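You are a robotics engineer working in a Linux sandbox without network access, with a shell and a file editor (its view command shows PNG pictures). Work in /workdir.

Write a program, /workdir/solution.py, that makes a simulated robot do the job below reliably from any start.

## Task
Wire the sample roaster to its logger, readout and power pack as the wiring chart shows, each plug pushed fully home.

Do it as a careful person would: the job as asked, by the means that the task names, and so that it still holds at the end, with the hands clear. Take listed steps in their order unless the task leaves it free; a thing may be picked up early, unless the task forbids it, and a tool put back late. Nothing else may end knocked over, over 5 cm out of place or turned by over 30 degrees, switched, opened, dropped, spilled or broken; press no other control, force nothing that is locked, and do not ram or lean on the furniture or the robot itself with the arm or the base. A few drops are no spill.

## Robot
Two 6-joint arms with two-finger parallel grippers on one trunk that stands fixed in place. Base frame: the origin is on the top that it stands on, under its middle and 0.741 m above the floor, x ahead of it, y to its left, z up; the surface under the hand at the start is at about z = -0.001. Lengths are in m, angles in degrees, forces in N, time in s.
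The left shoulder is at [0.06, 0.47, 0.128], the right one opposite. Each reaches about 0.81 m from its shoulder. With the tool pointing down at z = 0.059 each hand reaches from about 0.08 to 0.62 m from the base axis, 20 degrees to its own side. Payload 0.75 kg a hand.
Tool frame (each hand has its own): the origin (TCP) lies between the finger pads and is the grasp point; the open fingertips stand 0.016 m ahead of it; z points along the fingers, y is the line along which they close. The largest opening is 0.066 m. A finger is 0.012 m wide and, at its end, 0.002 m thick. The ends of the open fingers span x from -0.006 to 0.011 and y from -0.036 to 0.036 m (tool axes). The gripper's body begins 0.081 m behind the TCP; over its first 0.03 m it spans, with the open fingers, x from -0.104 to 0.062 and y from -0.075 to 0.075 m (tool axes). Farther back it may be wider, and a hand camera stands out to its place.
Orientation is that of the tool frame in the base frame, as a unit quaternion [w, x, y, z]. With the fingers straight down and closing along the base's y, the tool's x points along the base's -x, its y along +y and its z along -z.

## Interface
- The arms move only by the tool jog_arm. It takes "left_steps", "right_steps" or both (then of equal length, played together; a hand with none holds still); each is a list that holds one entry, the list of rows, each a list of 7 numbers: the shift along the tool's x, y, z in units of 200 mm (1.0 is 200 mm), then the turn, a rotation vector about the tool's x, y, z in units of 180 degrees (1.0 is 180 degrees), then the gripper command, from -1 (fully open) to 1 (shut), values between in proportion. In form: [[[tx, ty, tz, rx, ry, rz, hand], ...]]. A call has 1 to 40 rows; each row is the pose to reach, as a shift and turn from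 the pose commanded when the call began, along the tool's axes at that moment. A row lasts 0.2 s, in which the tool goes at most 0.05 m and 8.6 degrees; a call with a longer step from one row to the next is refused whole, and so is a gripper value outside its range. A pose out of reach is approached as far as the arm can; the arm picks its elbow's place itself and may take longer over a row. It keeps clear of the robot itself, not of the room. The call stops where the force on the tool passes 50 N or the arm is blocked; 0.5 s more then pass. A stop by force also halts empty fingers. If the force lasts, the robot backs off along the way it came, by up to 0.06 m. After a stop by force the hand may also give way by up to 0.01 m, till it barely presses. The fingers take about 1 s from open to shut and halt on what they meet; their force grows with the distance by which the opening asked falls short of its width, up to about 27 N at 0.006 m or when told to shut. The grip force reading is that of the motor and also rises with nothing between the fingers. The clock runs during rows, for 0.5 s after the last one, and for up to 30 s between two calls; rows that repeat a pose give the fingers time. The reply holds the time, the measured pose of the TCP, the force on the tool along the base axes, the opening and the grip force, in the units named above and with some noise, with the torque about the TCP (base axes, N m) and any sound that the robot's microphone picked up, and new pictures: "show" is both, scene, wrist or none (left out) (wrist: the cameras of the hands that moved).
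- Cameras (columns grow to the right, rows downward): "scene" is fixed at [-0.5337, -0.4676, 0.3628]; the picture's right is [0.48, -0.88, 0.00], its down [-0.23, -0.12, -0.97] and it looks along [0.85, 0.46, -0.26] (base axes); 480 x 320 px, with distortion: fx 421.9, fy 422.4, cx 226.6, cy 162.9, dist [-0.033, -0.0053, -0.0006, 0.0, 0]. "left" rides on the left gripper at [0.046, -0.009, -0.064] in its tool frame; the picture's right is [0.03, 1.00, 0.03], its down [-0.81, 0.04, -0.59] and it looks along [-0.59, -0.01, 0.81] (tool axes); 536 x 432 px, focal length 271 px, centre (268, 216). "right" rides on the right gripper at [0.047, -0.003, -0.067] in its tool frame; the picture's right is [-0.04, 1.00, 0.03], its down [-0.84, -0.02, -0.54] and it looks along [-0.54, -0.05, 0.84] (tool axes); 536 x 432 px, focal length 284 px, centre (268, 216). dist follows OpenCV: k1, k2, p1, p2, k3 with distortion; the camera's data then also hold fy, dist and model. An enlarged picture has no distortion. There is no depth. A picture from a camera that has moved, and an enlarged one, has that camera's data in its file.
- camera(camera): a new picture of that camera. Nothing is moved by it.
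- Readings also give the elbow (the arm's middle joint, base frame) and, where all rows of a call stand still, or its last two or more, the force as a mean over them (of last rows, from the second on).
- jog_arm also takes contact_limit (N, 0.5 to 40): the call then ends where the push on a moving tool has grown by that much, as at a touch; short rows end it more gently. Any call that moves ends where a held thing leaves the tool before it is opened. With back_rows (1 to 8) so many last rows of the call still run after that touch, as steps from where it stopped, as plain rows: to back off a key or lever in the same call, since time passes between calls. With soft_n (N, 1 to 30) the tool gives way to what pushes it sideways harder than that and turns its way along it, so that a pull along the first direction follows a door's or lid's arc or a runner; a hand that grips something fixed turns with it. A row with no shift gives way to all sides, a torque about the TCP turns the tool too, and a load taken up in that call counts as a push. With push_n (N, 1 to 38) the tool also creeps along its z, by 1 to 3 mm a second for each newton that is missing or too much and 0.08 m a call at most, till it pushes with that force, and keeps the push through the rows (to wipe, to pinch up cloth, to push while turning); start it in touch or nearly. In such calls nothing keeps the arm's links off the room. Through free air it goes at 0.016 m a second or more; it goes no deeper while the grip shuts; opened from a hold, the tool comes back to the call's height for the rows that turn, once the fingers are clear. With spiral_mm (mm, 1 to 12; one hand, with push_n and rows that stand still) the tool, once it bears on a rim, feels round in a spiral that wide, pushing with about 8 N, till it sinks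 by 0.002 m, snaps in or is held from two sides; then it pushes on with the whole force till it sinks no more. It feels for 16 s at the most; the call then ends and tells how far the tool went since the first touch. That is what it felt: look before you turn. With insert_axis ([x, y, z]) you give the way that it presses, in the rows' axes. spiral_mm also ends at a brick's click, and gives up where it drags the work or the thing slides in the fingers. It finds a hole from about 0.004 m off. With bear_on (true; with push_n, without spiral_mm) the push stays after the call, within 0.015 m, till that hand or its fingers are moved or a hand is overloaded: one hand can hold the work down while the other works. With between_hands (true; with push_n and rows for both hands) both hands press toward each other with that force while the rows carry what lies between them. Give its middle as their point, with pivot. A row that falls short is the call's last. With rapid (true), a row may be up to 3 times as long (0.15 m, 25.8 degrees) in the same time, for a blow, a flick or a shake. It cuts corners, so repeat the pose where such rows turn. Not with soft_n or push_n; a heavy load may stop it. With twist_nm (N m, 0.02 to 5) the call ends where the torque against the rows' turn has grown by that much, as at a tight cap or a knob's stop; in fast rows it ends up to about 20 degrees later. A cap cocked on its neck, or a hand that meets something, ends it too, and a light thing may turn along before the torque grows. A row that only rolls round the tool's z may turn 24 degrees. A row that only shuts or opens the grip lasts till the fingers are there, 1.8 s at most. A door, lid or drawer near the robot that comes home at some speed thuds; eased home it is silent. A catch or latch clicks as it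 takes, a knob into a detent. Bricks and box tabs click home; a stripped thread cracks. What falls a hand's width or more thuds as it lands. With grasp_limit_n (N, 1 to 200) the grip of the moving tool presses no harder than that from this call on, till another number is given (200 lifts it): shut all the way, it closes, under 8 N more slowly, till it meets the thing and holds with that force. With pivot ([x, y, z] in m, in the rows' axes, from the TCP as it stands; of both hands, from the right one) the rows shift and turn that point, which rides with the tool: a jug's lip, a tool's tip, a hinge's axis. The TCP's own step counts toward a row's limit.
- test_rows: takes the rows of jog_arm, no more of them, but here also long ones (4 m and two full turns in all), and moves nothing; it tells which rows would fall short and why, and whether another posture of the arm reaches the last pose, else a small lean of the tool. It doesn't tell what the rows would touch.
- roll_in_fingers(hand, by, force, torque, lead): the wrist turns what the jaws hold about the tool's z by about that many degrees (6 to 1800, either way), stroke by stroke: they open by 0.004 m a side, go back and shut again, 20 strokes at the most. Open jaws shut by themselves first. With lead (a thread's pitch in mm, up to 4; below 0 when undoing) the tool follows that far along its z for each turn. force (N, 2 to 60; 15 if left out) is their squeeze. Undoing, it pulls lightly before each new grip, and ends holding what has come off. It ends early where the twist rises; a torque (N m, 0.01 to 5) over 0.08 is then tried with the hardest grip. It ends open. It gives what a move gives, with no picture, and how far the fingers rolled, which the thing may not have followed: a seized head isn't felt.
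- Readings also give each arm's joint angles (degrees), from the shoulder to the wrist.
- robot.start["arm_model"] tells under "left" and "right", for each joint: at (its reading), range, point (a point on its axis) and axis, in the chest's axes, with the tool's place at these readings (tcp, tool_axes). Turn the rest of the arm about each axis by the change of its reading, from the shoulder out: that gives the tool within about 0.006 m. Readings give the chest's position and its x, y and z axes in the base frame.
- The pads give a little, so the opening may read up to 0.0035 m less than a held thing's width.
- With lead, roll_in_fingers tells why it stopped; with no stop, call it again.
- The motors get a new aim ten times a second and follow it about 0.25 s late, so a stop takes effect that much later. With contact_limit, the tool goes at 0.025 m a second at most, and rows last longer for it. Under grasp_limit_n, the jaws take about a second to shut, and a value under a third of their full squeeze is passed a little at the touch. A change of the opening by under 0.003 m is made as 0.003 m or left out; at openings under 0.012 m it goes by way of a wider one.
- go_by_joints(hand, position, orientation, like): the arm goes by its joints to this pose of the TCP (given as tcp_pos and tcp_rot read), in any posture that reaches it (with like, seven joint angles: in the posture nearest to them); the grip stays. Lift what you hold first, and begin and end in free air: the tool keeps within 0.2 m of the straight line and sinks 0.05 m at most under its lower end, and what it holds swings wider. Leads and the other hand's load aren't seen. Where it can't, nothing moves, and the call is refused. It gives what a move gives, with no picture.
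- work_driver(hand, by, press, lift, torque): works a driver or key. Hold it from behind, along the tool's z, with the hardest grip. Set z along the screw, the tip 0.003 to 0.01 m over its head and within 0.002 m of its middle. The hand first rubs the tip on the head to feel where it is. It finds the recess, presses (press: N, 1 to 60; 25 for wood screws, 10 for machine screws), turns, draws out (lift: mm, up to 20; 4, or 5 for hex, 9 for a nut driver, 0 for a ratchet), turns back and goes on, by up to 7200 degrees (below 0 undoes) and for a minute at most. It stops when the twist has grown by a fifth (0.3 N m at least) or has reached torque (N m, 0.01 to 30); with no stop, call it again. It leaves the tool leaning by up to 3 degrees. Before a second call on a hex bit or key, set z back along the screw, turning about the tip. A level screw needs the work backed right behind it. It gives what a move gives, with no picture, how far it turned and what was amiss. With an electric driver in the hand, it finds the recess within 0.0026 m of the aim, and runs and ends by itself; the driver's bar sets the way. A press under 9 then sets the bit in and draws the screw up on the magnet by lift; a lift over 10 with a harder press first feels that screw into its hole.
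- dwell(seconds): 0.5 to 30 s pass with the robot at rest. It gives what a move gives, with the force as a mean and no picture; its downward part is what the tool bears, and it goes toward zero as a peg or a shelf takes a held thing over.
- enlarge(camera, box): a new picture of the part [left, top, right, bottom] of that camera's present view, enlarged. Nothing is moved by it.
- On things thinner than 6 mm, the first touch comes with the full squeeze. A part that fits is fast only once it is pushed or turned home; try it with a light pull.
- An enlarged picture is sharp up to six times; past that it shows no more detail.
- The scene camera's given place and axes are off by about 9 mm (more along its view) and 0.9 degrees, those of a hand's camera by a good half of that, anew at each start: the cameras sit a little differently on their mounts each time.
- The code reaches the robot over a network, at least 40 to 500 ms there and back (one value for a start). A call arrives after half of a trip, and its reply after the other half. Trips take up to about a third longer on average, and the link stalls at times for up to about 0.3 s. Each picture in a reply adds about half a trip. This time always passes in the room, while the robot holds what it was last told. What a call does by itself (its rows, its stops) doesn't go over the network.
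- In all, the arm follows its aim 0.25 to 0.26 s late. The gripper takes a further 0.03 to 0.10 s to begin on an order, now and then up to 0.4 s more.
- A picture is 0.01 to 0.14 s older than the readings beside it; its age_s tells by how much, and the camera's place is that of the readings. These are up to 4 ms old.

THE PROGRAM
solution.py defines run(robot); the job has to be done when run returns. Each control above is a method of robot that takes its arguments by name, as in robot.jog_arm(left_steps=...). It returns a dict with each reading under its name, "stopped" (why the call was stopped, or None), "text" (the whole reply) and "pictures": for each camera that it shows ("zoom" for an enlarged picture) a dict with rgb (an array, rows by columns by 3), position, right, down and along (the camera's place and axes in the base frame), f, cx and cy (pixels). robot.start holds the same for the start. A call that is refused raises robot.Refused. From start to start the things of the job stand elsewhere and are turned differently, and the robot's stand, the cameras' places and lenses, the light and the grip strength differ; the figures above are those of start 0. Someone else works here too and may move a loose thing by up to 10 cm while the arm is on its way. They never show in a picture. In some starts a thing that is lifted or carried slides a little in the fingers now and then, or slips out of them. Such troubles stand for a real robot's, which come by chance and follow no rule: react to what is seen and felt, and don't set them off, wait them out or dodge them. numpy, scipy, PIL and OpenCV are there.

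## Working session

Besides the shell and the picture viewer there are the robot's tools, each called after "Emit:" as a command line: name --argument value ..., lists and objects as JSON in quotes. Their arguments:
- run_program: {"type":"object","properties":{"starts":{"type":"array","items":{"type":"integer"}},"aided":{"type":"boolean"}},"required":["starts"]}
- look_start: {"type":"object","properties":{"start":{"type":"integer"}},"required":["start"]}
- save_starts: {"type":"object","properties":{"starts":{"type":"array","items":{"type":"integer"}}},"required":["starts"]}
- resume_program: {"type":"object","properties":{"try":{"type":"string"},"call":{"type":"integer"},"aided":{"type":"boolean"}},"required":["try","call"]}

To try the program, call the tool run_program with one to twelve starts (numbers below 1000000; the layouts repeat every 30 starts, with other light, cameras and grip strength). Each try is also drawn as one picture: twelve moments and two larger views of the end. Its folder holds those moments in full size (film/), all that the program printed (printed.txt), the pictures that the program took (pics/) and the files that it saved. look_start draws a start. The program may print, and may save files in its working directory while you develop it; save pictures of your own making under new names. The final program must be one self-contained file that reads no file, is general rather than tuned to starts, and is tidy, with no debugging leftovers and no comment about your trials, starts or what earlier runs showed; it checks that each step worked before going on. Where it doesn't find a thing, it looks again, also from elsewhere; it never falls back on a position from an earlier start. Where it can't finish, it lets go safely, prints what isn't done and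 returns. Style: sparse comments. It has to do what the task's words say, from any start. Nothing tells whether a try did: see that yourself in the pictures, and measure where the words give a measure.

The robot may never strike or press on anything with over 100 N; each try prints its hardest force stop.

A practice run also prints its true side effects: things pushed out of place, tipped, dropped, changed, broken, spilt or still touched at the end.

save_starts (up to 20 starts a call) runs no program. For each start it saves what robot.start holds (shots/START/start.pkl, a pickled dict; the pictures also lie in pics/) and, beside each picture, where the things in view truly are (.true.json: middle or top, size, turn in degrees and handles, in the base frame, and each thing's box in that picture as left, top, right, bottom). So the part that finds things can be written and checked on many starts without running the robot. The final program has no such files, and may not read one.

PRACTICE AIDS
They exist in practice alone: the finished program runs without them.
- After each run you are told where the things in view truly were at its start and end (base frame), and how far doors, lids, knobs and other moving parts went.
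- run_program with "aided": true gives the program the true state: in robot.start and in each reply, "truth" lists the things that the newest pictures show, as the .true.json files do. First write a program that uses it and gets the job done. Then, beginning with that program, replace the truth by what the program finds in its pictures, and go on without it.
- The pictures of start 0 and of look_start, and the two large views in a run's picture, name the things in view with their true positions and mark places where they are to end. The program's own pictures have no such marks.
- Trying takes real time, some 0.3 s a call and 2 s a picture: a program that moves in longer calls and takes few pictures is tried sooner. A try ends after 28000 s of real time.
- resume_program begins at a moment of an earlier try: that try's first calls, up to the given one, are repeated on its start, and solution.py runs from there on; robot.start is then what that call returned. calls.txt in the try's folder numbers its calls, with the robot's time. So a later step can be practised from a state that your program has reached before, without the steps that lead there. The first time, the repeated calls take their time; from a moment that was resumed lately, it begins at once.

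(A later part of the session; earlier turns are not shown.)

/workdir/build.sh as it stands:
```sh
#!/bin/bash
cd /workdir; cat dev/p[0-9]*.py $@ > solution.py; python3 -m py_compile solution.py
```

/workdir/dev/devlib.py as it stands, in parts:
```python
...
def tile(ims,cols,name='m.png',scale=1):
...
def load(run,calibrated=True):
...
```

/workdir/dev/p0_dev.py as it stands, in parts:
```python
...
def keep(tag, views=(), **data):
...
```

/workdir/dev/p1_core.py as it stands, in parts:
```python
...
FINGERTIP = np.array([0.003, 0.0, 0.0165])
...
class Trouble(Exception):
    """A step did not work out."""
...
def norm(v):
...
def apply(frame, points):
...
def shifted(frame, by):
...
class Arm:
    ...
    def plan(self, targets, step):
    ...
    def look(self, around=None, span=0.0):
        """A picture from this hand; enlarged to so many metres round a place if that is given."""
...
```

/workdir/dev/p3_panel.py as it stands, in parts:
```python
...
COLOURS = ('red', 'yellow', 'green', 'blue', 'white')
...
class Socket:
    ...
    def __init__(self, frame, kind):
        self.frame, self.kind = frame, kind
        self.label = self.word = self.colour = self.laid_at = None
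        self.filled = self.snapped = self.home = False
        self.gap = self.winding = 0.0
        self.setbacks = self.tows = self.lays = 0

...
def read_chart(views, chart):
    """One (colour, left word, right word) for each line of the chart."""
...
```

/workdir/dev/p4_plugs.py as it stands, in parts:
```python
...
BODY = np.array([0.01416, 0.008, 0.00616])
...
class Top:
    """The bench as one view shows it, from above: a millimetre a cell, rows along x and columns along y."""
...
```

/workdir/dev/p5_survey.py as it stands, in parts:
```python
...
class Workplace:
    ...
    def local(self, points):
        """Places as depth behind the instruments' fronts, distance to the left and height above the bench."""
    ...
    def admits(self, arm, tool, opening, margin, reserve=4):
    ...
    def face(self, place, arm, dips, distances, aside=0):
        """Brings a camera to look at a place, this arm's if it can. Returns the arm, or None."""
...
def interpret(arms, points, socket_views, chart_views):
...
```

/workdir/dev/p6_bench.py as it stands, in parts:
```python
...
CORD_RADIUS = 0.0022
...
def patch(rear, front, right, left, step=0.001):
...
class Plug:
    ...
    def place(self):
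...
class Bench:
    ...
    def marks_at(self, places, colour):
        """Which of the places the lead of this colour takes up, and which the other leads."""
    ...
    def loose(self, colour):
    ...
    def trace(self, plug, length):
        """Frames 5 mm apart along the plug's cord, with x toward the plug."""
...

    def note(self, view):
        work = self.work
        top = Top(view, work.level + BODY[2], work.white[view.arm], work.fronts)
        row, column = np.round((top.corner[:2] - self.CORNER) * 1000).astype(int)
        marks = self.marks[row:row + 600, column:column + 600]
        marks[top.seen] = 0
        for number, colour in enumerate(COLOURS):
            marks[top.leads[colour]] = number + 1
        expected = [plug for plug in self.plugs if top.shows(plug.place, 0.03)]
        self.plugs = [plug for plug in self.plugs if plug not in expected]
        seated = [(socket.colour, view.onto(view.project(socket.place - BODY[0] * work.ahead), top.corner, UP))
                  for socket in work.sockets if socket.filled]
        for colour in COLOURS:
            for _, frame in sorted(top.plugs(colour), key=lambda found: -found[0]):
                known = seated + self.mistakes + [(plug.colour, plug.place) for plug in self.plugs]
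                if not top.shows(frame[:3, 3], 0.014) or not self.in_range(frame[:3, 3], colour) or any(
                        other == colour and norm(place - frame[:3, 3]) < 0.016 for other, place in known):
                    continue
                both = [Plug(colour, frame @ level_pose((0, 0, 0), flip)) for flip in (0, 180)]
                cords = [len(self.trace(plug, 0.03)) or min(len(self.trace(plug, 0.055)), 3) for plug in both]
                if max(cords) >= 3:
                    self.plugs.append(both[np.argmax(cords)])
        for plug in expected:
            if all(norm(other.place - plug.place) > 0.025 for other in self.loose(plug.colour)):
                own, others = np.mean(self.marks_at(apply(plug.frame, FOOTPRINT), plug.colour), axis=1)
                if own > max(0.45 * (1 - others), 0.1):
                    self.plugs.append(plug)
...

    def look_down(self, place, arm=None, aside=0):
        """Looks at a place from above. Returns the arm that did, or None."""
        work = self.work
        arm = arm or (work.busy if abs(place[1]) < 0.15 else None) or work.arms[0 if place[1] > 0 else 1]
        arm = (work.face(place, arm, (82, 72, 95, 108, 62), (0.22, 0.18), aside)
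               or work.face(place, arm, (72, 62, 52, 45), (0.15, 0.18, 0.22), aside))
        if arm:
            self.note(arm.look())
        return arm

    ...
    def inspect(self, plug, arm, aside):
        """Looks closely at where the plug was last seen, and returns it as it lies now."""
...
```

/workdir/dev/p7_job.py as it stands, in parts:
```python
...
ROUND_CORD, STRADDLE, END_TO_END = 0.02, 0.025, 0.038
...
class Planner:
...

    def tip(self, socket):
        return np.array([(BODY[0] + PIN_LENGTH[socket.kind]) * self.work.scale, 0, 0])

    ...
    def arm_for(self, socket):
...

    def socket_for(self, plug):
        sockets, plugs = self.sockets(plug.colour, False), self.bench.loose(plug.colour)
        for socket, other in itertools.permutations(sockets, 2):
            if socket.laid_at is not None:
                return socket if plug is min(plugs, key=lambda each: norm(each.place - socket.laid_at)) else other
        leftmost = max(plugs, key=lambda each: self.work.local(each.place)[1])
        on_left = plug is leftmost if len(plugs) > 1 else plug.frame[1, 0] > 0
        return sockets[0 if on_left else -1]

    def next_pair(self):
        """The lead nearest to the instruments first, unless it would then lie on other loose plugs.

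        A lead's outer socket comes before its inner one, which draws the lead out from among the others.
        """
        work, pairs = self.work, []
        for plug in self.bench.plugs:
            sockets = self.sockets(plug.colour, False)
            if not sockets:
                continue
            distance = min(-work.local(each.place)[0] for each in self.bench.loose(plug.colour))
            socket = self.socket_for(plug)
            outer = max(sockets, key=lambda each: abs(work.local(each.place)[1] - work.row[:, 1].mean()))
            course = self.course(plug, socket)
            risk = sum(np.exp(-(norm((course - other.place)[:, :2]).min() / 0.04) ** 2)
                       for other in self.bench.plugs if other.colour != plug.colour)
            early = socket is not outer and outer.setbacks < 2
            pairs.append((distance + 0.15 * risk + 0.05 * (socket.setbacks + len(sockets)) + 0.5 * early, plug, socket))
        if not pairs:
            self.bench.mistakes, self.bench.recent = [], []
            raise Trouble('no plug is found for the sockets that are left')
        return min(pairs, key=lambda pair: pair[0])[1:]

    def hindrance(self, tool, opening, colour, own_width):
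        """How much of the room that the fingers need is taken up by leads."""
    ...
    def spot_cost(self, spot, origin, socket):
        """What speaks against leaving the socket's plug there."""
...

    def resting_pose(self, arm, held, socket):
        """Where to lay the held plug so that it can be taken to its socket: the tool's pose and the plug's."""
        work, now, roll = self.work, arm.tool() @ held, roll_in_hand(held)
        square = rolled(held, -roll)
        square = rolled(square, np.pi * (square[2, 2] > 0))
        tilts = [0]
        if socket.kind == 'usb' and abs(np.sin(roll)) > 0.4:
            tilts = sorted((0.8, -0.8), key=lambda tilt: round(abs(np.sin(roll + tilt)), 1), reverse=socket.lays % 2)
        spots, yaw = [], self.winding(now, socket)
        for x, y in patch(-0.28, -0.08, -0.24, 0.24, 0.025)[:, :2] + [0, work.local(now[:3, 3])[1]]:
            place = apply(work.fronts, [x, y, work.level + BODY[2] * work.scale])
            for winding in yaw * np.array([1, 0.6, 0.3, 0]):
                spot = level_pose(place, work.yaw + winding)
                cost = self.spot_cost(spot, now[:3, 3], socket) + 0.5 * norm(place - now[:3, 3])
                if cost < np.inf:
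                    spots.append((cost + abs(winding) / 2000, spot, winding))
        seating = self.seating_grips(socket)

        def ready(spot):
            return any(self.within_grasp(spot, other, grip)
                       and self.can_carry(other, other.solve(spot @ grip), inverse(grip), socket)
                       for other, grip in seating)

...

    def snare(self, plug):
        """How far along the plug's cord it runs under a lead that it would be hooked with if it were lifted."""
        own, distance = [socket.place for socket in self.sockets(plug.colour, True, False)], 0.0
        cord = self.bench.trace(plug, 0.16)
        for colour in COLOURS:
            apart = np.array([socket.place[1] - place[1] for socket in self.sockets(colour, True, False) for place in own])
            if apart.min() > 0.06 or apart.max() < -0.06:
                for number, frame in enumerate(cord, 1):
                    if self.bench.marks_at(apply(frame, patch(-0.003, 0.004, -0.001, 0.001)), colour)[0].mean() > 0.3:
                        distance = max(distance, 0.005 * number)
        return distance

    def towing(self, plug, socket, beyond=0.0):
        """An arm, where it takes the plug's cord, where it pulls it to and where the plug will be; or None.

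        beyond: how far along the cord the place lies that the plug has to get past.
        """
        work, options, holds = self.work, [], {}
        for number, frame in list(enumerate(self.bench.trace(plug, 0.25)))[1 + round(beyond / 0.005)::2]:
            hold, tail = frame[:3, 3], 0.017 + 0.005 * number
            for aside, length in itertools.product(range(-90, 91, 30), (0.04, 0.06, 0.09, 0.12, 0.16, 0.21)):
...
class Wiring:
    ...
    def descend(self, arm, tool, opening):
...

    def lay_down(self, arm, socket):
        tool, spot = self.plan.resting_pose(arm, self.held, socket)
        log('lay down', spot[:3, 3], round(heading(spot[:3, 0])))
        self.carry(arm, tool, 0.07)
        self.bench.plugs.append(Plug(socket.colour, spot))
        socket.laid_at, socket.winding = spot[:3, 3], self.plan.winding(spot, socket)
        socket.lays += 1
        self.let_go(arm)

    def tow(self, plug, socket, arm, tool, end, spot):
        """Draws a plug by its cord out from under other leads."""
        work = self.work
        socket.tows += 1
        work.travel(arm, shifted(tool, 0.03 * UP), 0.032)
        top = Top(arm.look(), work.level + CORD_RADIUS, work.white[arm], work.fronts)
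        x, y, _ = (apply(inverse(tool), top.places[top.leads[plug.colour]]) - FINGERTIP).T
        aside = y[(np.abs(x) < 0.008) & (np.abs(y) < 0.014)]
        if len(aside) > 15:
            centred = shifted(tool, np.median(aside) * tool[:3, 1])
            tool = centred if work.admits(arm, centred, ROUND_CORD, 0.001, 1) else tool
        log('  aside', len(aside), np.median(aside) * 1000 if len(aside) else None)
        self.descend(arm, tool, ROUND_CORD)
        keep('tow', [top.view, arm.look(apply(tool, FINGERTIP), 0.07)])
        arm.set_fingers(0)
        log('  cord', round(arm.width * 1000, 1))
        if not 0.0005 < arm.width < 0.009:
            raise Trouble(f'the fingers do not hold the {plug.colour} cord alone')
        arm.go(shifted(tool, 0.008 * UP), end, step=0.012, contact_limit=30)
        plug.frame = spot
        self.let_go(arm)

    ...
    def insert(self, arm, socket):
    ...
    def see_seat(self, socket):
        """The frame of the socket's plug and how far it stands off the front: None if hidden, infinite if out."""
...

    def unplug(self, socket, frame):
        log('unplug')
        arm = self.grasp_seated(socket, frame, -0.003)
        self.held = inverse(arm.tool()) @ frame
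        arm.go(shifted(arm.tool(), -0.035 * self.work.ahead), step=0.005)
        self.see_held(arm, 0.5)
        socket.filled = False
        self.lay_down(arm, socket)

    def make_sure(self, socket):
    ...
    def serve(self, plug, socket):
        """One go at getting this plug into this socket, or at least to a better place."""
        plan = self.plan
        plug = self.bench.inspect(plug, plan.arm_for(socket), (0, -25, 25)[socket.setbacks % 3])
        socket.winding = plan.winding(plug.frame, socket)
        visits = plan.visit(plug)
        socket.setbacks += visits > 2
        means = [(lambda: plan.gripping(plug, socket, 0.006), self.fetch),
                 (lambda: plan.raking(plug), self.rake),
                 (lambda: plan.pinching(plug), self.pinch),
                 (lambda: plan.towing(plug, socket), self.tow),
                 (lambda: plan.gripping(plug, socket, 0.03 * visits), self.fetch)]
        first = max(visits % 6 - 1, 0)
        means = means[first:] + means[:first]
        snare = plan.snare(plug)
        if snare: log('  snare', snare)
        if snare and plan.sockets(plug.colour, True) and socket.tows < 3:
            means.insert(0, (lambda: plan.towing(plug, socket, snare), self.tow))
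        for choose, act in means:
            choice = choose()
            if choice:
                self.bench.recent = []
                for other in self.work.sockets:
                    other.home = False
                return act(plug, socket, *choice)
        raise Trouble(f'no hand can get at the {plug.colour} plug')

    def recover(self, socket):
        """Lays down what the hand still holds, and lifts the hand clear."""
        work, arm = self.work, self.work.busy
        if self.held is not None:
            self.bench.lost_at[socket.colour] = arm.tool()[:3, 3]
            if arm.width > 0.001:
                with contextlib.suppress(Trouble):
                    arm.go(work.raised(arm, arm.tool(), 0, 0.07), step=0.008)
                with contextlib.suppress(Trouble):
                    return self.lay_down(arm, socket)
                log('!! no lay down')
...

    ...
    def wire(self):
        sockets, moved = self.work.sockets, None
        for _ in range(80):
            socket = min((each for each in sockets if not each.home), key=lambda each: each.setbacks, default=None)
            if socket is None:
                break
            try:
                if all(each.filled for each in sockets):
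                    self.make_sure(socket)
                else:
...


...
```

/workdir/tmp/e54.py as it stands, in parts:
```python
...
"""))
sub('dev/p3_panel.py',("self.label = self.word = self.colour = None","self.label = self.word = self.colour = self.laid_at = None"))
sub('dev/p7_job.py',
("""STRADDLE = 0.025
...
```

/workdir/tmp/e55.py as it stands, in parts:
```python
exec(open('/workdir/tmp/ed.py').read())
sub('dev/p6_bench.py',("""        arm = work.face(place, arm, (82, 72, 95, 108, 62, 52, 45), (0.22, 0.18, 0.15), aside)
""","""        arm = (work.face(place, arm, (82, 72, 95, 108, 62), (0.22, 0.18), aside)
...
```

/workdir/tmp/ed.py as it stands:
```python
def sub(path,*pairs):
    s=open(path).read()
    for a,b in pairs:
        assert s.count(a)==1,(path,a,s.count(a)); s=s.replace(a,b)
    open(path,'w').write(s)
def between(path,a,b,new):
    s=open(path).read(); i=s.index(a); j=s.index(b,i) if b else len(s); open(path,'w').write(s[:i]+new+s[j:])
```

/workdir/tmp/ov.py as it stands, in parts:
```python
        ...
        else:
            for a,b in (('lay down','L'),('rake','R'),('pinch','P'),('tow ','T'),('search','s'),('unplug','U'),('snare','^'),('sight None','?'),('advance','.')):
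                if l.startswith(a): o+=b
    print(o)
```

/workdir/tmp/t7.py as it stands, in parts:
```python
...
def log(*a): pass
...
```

View /workdir/tmp/m.png

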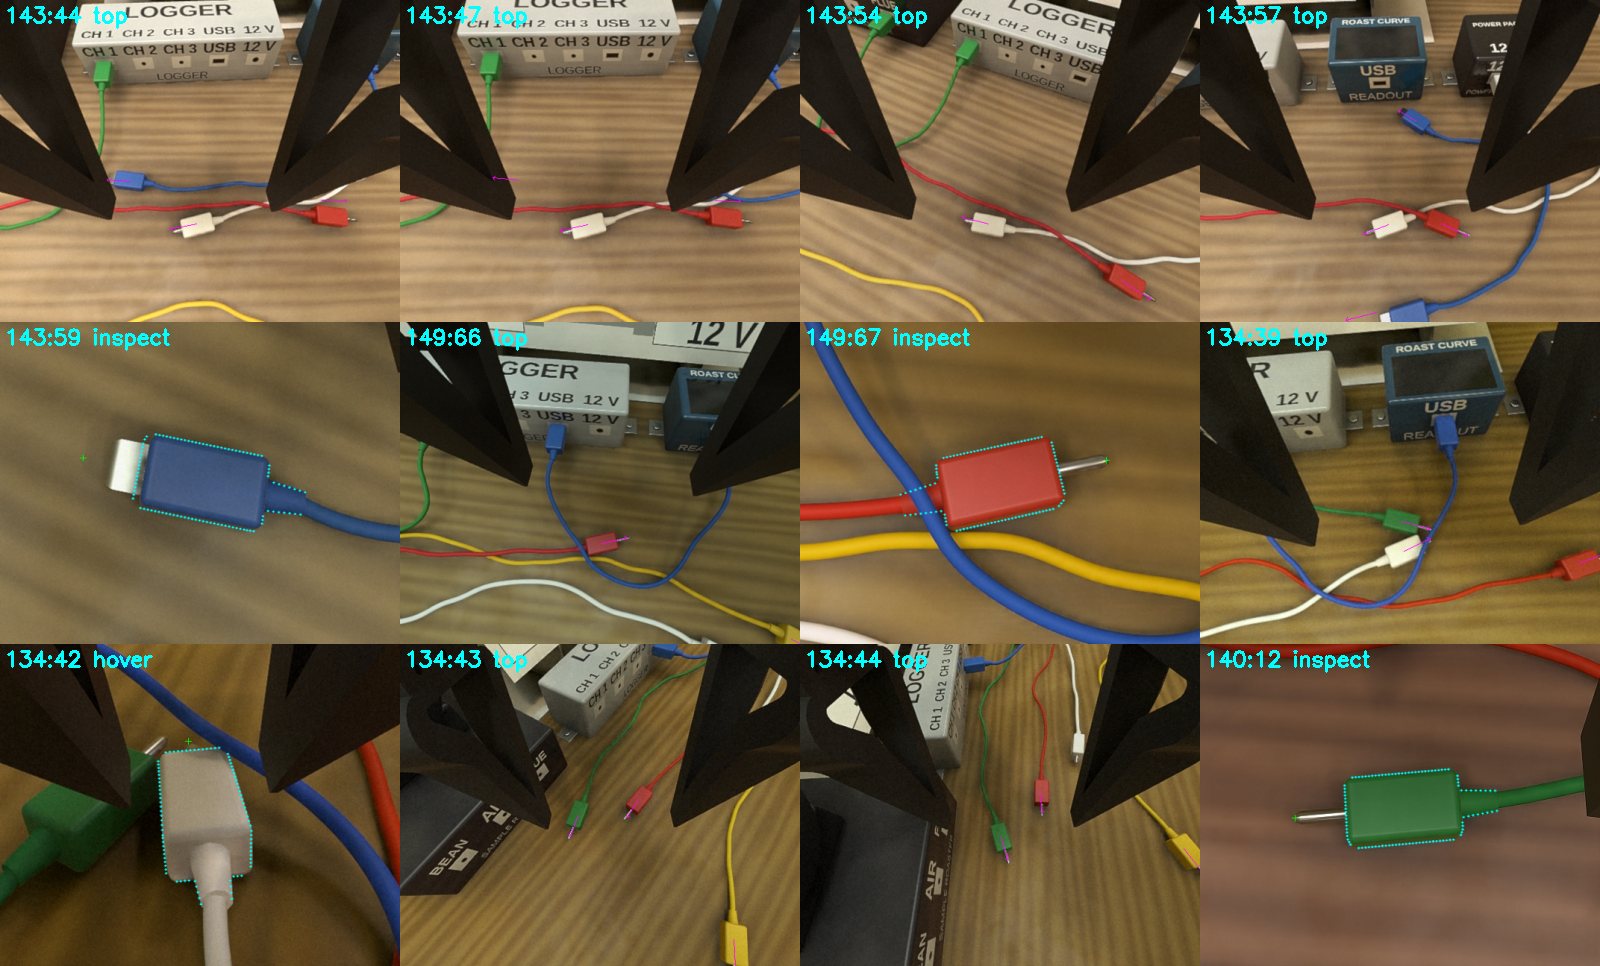

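```bash
cd /workdir && cat > tmp/e56.py <<'E'
exec(open('/workdir/tmp/ed.py').read())
sub('dev/p3_panel.py',("self.label = self.word = self.colour = self.laid_at = None","self.label = self.word = self.colour = self.plug = self.waits_for = None"))
sub('dev/p6_bench.py',
("""    def note(self, view):
        work = self.work
        top = Top(view, work.level + BODY[2], work.white[view.arm], work.fronts)
""","""    def mark(self, view, height):
        top = Top(view, self.work.level + height, self.work.white[view.arm], self.work.fronts)
"""),
("""            marks[top.leads[colour]] = number + 1
""","""            marks[top.leads[colour]] = number + 1
        return top

    def note(self, view):
        work, top = self.work, self.mark(view, BODY[2])
"""),
("""    def look_down(self, place, arm=None, aside=0):
        \"\"\"Looks at a place from above. Returns the arm that did, or None.\"\"\"
""","""    def get_above(self, place, arm=None, aside=0):
        \"\"\"Brings a camera over a place. Returns the arm, or None.\"\"\"
"""),
("""        arm = (work.face(place, arm, (82, 72, 95, 108, 62), (0.22, 0.18), aside)
               or work.face(place, arm, (72, 62, 52, 45), (0.15, 0.18, 0.22), aside))
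""","""        return (work.face(place, arm, (82, 72, 95, 108, 62), (0.22, 0.18), aside)
                or work.face(place, arm, (72, 62, 52, 45), (0.15, 0.18, 0.22), aside))

    def look_down(self, place, arm=None, aside=0):
        arm = self.get_above(place, arm, aside)
"""))
between('dev/p7_job.py','    def socket_for(self','    def next_pair(','''    def socket_for(self, plug):
        """A plug stays meant for the same socket; at first, that on the side to which its end of the lead points."""
        sockets, plugs = self.sockets(plug.colour, False), self.bench.loose(plug.colour)
        for socket, other in itertools.permutations(sockets, 2):
            apart = [norm(each.place - socket.plug.place) for each in plugs if socket.plug]
            if min(apart, default=1) < 0.12:
                return socket if plug is plugs[np.argmin(apart)] else other
        cord = self.bench.trace(plug, 0.2)
        pointing = plug.place - cord[-1][:3, 3] if cord else plug.frame[:3, 0]
        return sockets[0 if pointing @ self.work.fronts[:3, 1] > 0 else -1]

''')
between('dev/p7_job.py','    def snare(self','    def towing(','''    def snare(self, plug):
        """How far along the plug's cord it meets a lead that lifting the plug may hook it with, and which lead."""
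        own, crossings = self.sockets(plug.colour, True, False), [(0.0, '')]
        cord, spot = self.bench.trace(plug, 0.16), patch(-0.003, 0.004, -0.001, 0.001)
        for colour in COLOURS:
            apart = [other.place[1] - socket.place[1] for other in self.sockets(colour, True, False) for socket in own]
            if min(apart) > 0.06 or max(apart) < -0.06:
                crossings += [(0.005 * number, colour) for number, frame in enumerate(cord, 1)
                              if self.bench.marks_at(apply(frame, spot), colour)[0].mean() > 0.3]
        return max(crossings)

''')
sub('dev/p7_job.py',
("""        for colour in COLOURS:
            left, right = self.sockets(colour, False)
            left.winding, right.winding = 110, -110
""","""        for colour in COLOURS:
            self.begin(colour)

    def begin(self, colour):
        for socket, winding in zip(self.sockets(colour, True, False), (110, -110)):
            socket.plug, socket.winding, socket.tows = None, winding, 0
"""),
("""            pairs.append((distance + 0.15 * risk + 0.05 * (socket.setbacks + len(sockets)) + 0.5 * early, plug, socket))
""","""            waits = len(self.sockets(socket.waits_for, False)) > 1
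            cost = distance + 0.15 * risk + 0.05 * (socket.setbacks + len(sockets)) + 0.5 * (early or waits)
            pairs.append((cost, plug, socket))
"""),
("""            outer = max(sockets, key=lambda each: abs(work.local(each.place)[1] - work.row[:, 1].mean()))
""","""            outer = self.outermost(sockets)
"""),
("""    def tip(self, socket):""","""    def outermost(self, sockets):
        return max(sockets, key=lambda socket: abs(self.work.local(socket.place)[1] - self.work.row[:, 1].mean()))

    def tip(self, socket):"""),
("    def resting_pose(self, arm, held, socket):","    def resting_pose(self, arm, held, socket, near):"),
("+ [0, work.local(now[:3, 3])[1]]:","+ [0, work.local(near)[1]]:"),
("""                cost = self.spot_cost(spot, now[:3, 3], socket) + 0.5 * norm(place - now[:3, 3])
""","""                cost = self.spot_cost(spot, now[:3, 3], socket) + 0.5 * norm(place - near)
                cost += 0.6 * min(socket.lays, 1) * abs((place - socket.place) @ work.fronts[:3, 1])
"""),
("""    def lay_down(self, arm, socket):
        tool, spot = self.plan.resting_pose(arm, self.held, socket)
""","""    def lay_down(self, arm, socket, near=None):
        near = (arm.tool() @ self.held)[:3, 3] if near is None else near
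        tool, spot = self.plan.resting_pose(arm, self.held, socket, near)
"""),
("""        self.bench.plugs.append(Plug(socket.colour, spot))
        socket.laid_at, socket.winding = spot[:3, 3], self.plan.winding(spot, socket)
""","""        socket.plug, socket.winding = Plug(socket.colour, spot), self.plan.winding(spot, socket)
        self.bench.plugs.append(socket.plug)
"""),
("""        top = Top(arm.look(), work.level + CORD_RADIUS, work.white[arm], work.fronts)
""","""        top = self.bench.mark(arm.look(), CORD_RADIUS)
"""),
("""        if len(aside) > 15:
            centred = shifted(tool, np.median(aside) * tool[:3, 1])
            tool = centred if work.admits(arm, centred, ROUND_CORD, 0.001, 1) else tool
        log('  aside', len(aside), np.median(aside) * 1000 if len(aside) else None)
        self.descend(arm, tool, ROUND_CORD)
        keep('tow', [top.view, arm.look(apply(tool, FINGERTIP), 0.07)])
""","""        keep('tow', [top.view])
        if len(aside) < 15:
            raise Trouble(f'the {plug.colour} cord does not run where it seemed to')
        tool = shifted(tool, np.median(aside) * tool[:3, 1])
        log('  aside', len(aside), round(np.median(aside) * 1000, 1), self.plan.hindrance(tool, ROUND_CORD, plug.colour, 2 * CORD_RADIUS))
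        if (self.plan.hindrance(tool, ROUND_CORD, plug.colour, 2 * CORD_RADIUS) > 0.05
                or not work.admits(arm, tool, ROUND_CORD, 0.001, 1)):
            raise Trouble(f'there is no room for the fingers beside the {plug.colour} cord')
        self.descend(arm, tool, ROUND_CORD)
"""),
("""    def tow(self, plug, socket, arm, tool, end, spot):""","""    def choose_tow(self, plug, socket, beyond=0.0):
        cord = self.bench.trace(plug, 0.1)
        arm = cord and self.bench.get_above(cord[-1][:3, 3], self.work.busy)
        if arm:
            keep('cord', [self.bench.mark(arm.look(), CORD_RADIUS).view])
        return self.plan.towing(plug, socket, beyond)

    def tow(self, plug, socket, arm, tool, end, spot):"""),
("    def unplug(self, socket, frame):","    def unplug(self, socket, frame, near=None):"),
("""        socket.filled = False
        self.lay_down(arm, socket)
""","""        socket.filled = socket.home = False
        self.lay_down(arm, socket, near)

    def start_over(self, mate):
        \"\"\"Takes a lead's seated plug out and far to the side, which draws its other plug out of where it is stuck.\"\"\"
        log('start over')
        frame, gap = self.see_seat(mate)
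        ends = self.plan.sockets(mate.colour, True, False)
        mate.filled, mate.lays = gap != np.inf, 0
        if mate.filled:
            self.expect_change()
            self.unplug(mate, frame, self.plan.outermost(ends).place - 0.25 * self.work.ahead)
        self.plan.begin(mate.colour)
        for socket in ends:
            socket.setbacks = 0

    def expect_change(self):
        self.bench.recent = []
        for socket in self.work.sockets:
            socket.home = False
"""),
("""        plug = self.bench.inspect(plug, plan.arm_for(socket), (0, -25, 25)[socket.setbacks % 3])
        socket.winding = plan.winding(plug.frame, socket)
""","""        mates = plan.sockets(plug.colour, True)
        if mates and socket.setbacks > 6 and socket.setbacks % 2:
            return self.start_over(mates[0])
        plug = self.bench.inspect(plug, plan.arm_for(socket), (0, -25, 25)[socket.setbacks % 3])
        if plan.socket_for(plug) is not socket:
            return None
        socket.plug, socket.winding = plug, plan.winding(plug.frame, socket)
        snare, across = plan.snare(plug) if mates else (0.0, '')
        if snare: log('  snare', snare, across)
        if across != socket.waits_for and len(plan.sockets(across, False)) > 1:
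            socket.waits_for = across
            return None
"""),
("(lambda: plan.towing(plug, socket), self.tow),","(lambda: self.choose_tow(plug, socket), self.tow),"),
("""        snare = plan.snare(plug)
        if snare: log('  snare', snare)
        if snare and plan.sockets(plug.colour, True) and socket.tows < 3:
            means.insert(0, (lambda: plan.towing(plug, socket, snare), self.tow))
""","""        if snare and socket.tows < 4:
            means.insert(0, (lambda: self.choose_tow(plug, socket, snare), self.tow))
"""),
("""                self.bench.recent = []
                for other in self.work.sockets:
                    other.home = False
""","""                self.expect_change()
"""),
("""            self.bench.lost_at[socket.colour] = arm.tool()[:3, 3]
""","""            socket.plug = Plug(socket.colour, arm.tool() @ self.held)
            self.bench.lost_at[socket.colour] = socket.plug.place
"""),
("""        for _ in range(80):
            socket = min((each for each in sockets if not each.home), key=lambda each: each.setbacks, default=None)
            if socket is None:
                break
            try:
                if all(each.filled for each in sockets):
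""","""        for count in range(100):
            open_ends = [each for each in sockets if not each.home and (each.filled or count < 85)]
            if not open_ends:
                break
            socket = min(open_ends, key=lambda each: each.setbacks)
            try:
                if all(each.filled for each in open_ends):
"""),
)
E
python3 tmp/e56.py && sed -i "s/('rake','R'),/('rake','R'),('start over','OVER'),/" tmp/ov.py && python3 -W ignore tmp/t7.py 120 122 124 125 126 127 128 129 130 131 2>&1 | grep -v trace; sed -n '/    def serve/,/    def recover/p' dev/p7_job.py
```

```text
    b8:r15L b6:r30 g2:l35 g3:r25 r0:l35 r4:r25(notow) w9:r25L w7:r25 y1:r25L y5:r-25L 0.1 0.2
    w9:NONE w7:r30 g2:l30 g3:r30 b8:r25 b6:NONE r0:l35 r4:r25L y1:r25L y5:r25L 0.6 1.0
    g2:l35 g3:r25 r0:l15L r4:l30(notow) b8:r25 b6:r30 w9:r25L w7:r25 y5:r15 0.4 1.0
    b8:r25 b6:r25 g2:l25L g3:r25 w9:r25 w7:r25 r0:l35 r4:r25 y1:l35 y5:r25 0.3 0.7
    g2:l35 g3:r25 b8:NONE b6:NONE r0:l35 r4:r25 w9:r40L w7:r25 y1:l35 y5:r0L 0.1 0.5
    g2:l35 g3:r25 b8:NONE(notow) b6:NONE(notow) r0:l35 r4:r25 w9:r25 w7:r25 y1:l35 y5:r25 1.0 0.7
    g2:l25L g3:r25 b8:r25L b6:r25 r0:l35 r4:r25L w9:r15 w7:r25 y1:l35 y5:l40L 0.3 1.0
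    b8:NONE r0:l30 r4:l25 b6:r25 g2:NONE g3:r25 w9:r25 w7:r25 y1:r25L y5:r20L 0.2 0.7
    g2:l35 g3:NONE b8:r25 b6:r30 r0:l35 r4:r25 w9:r25 w7:r35 y1:r25L y5:r0L 0.2 1.0
Traceback (most recent call last):
  File "/workdir/tmp/t7.py", line 11, in <module>
    arms,work,bench,D=setup(st); P=Planner(work,bench)
                      ~~~~~^^^^
  File "/workdir/tmp/t7.py", line 6, in setup
    work=interpret(arms,D['cal'][1]['points'],D['near'][0],D['reading'][0]+D['far'][0])
  File "/workdir/dev/p5_survey.py", line 168, in interpret
    sockets = assign(read_chart(chart_views, chart), find_sockets(socket_views, fronts))
  File "/workdir/dev/p3_panel.py", line 167, in assign
    raise Trouble('the chart and the labels do not match')
Trouble: the chart and the labels do not match
    def serve(self, plug, socket):
        """One go at getting this plug into this socket, or at least to a better place."""
        plan = self.plan
        mates = plan.sockets(plug.colour, True)
        if mates and socket.setbacks > 6 and socket.setbacks % 2:
            return self.start_over(mates[0])
        plug = self.bench.inspect(plug, plan.arm_for(socket), (0, -25, 25)[socket.setbacks % 3])
        if plan.socket_for(plug) is not socket:
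            return None
        socket.plug, socket.winding = plug, plan.winding(plug.frame, socket)
        snare, across = plan.snare(plug) if mates else (0.0, '')
        if snare: log('  snare', snare, across)
        if across != socket.waits_for and len(plan.sockets(across, False)) > 1:
            socket.waits_for = across
            return None
        visits = plan.visit(plug)
        socket.setbacks += visits > 2
        means = [(lambda: plan.gripping(plug, socket, 0.006), self.fetch),
                 (lambda: plan.raking(plug), self.rake),
                 (lambda: plan.pinching(plug), self.pinch),
                 (lambda: self.choose_tow(plug, socket), self.tow),
                 (lambda: plan.gripping(plug, socket, 0.03 * visits), self.fetch)]
        first = max(visits % 6 - 1, 0)
        means = means[first:] + means[:first]
        if snare and socket.tows < 4:
            means.insert(0, (lambda: self.choose_tow(plug, socket, snare), self.tow))
        for choose, act in means:
            choice = choose()
            if choice:
                self.expect_change()
                return act(plug, socket, *choice)
        raise Trouble(f'no hand can get at the {plug.colour} plug')

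    def recover(self, socket):
```

```bash
cd /workdir && grep -H "\] survey" runs/*/log.txt | cut -c1-140; for f in runs/019*/log.txt runs/020*/log.txt runs/021_start14[4-9]/log.txt; do grep -h "assign" $f | tail -1 | python3 -c "
import sys,re
l=sys.stdin.read(); v=list(map(float,re.findall(r'[01]\.\d*',l))); print(min(v),end=' ')"; done; echo; python3 -W ignore - <<'E'
exec(open('/workdir/dev/devlib.py').read())
arms,R=load('/workdir/runs/013_start131'); D={t:(v,d) for t,v,d in R}
print(len(D['near'][0]),len(D['reading'][0]))
try: interpret(arms,D['cal'][1]['points'],D['near'][0],D['reading'][0]+D['far'][0])
except Trouble as e: print(e)
tile([read_chart.sheet[0]*230],1,scale=.6)
E
```

```text
0.92 0.96 0.91 0.93 0.88 0.98 0.95 0.93 0.94 0.9 0.95 0.91 0.95 0.93 0.96 0.98 0.96 0.96 0.94 0.93 0.97 0.94 0.94 0.9 0.92 0.97 0.97 0.96 0.93 0.81 
15 3
assign [0.91 0.94 0.97 0.32 0.97 0.98 0.98 0.98 0.97 0.99] [0 4 1 5 2 3 6 8 9 7]
the chart and the labels do not match
```

View /workdir/tmp/m.png

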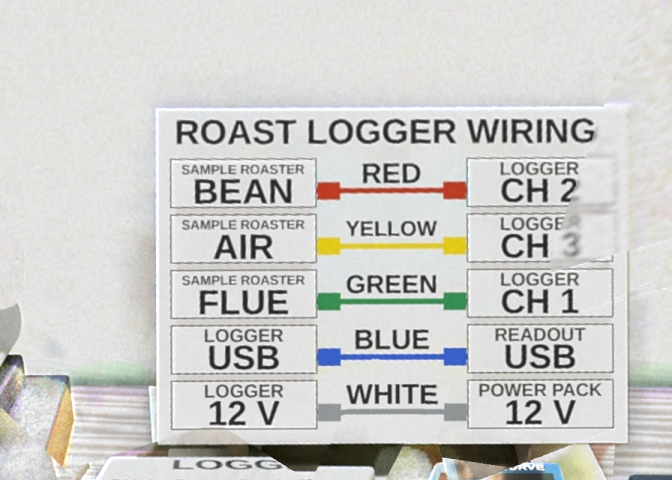

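```bash
cd /workdir && cat > tmp/e57.py <<'E'
exec(open('/workdir/tmp/ed.py').read())
sub('dev/p7_job.py',
("""is not socket:
            return None
""","""is not socket:
            raise Trouble(f'the {plug.colour} plug belongs in the other socket')
"""),
("""            socket.waits_for = across
            return None
""","""            socket.waits_for = across
            raise Trouble(f'the {across} lead lies in the way')
"""))
E
python3 tmp/e57.py && sed -i "s/^AB=\[/AB=[('the \\\\w+ plug belongs in the other socket','other'),('the (\\\\w)\\\\w+ lead lies in the way',r'wait-\\\\1'),('the \\\\w+ cord does not run where it seemed to','nocord'),('there is no room for the fingers beside the \\\\w+ cord','noroom'),/" tmp/ov.py && sed -i "s/^    print(o)/    print(re.sub(r'\\\\[~\\\\d+(blocked|force)\\\\]','',o))/" tmp/ov.py && python3 -W ignore tmp/ov.py 021 149 && ./build.sh dev/zdev.py
```

```text
149: g2P b8. g2T b6. g2. g3^T g3. r0. r4^[!68 nohand] r4^[!70 nohand] y1. y5. r4^T r4.. w9L w9. w7. ++++++++++
```

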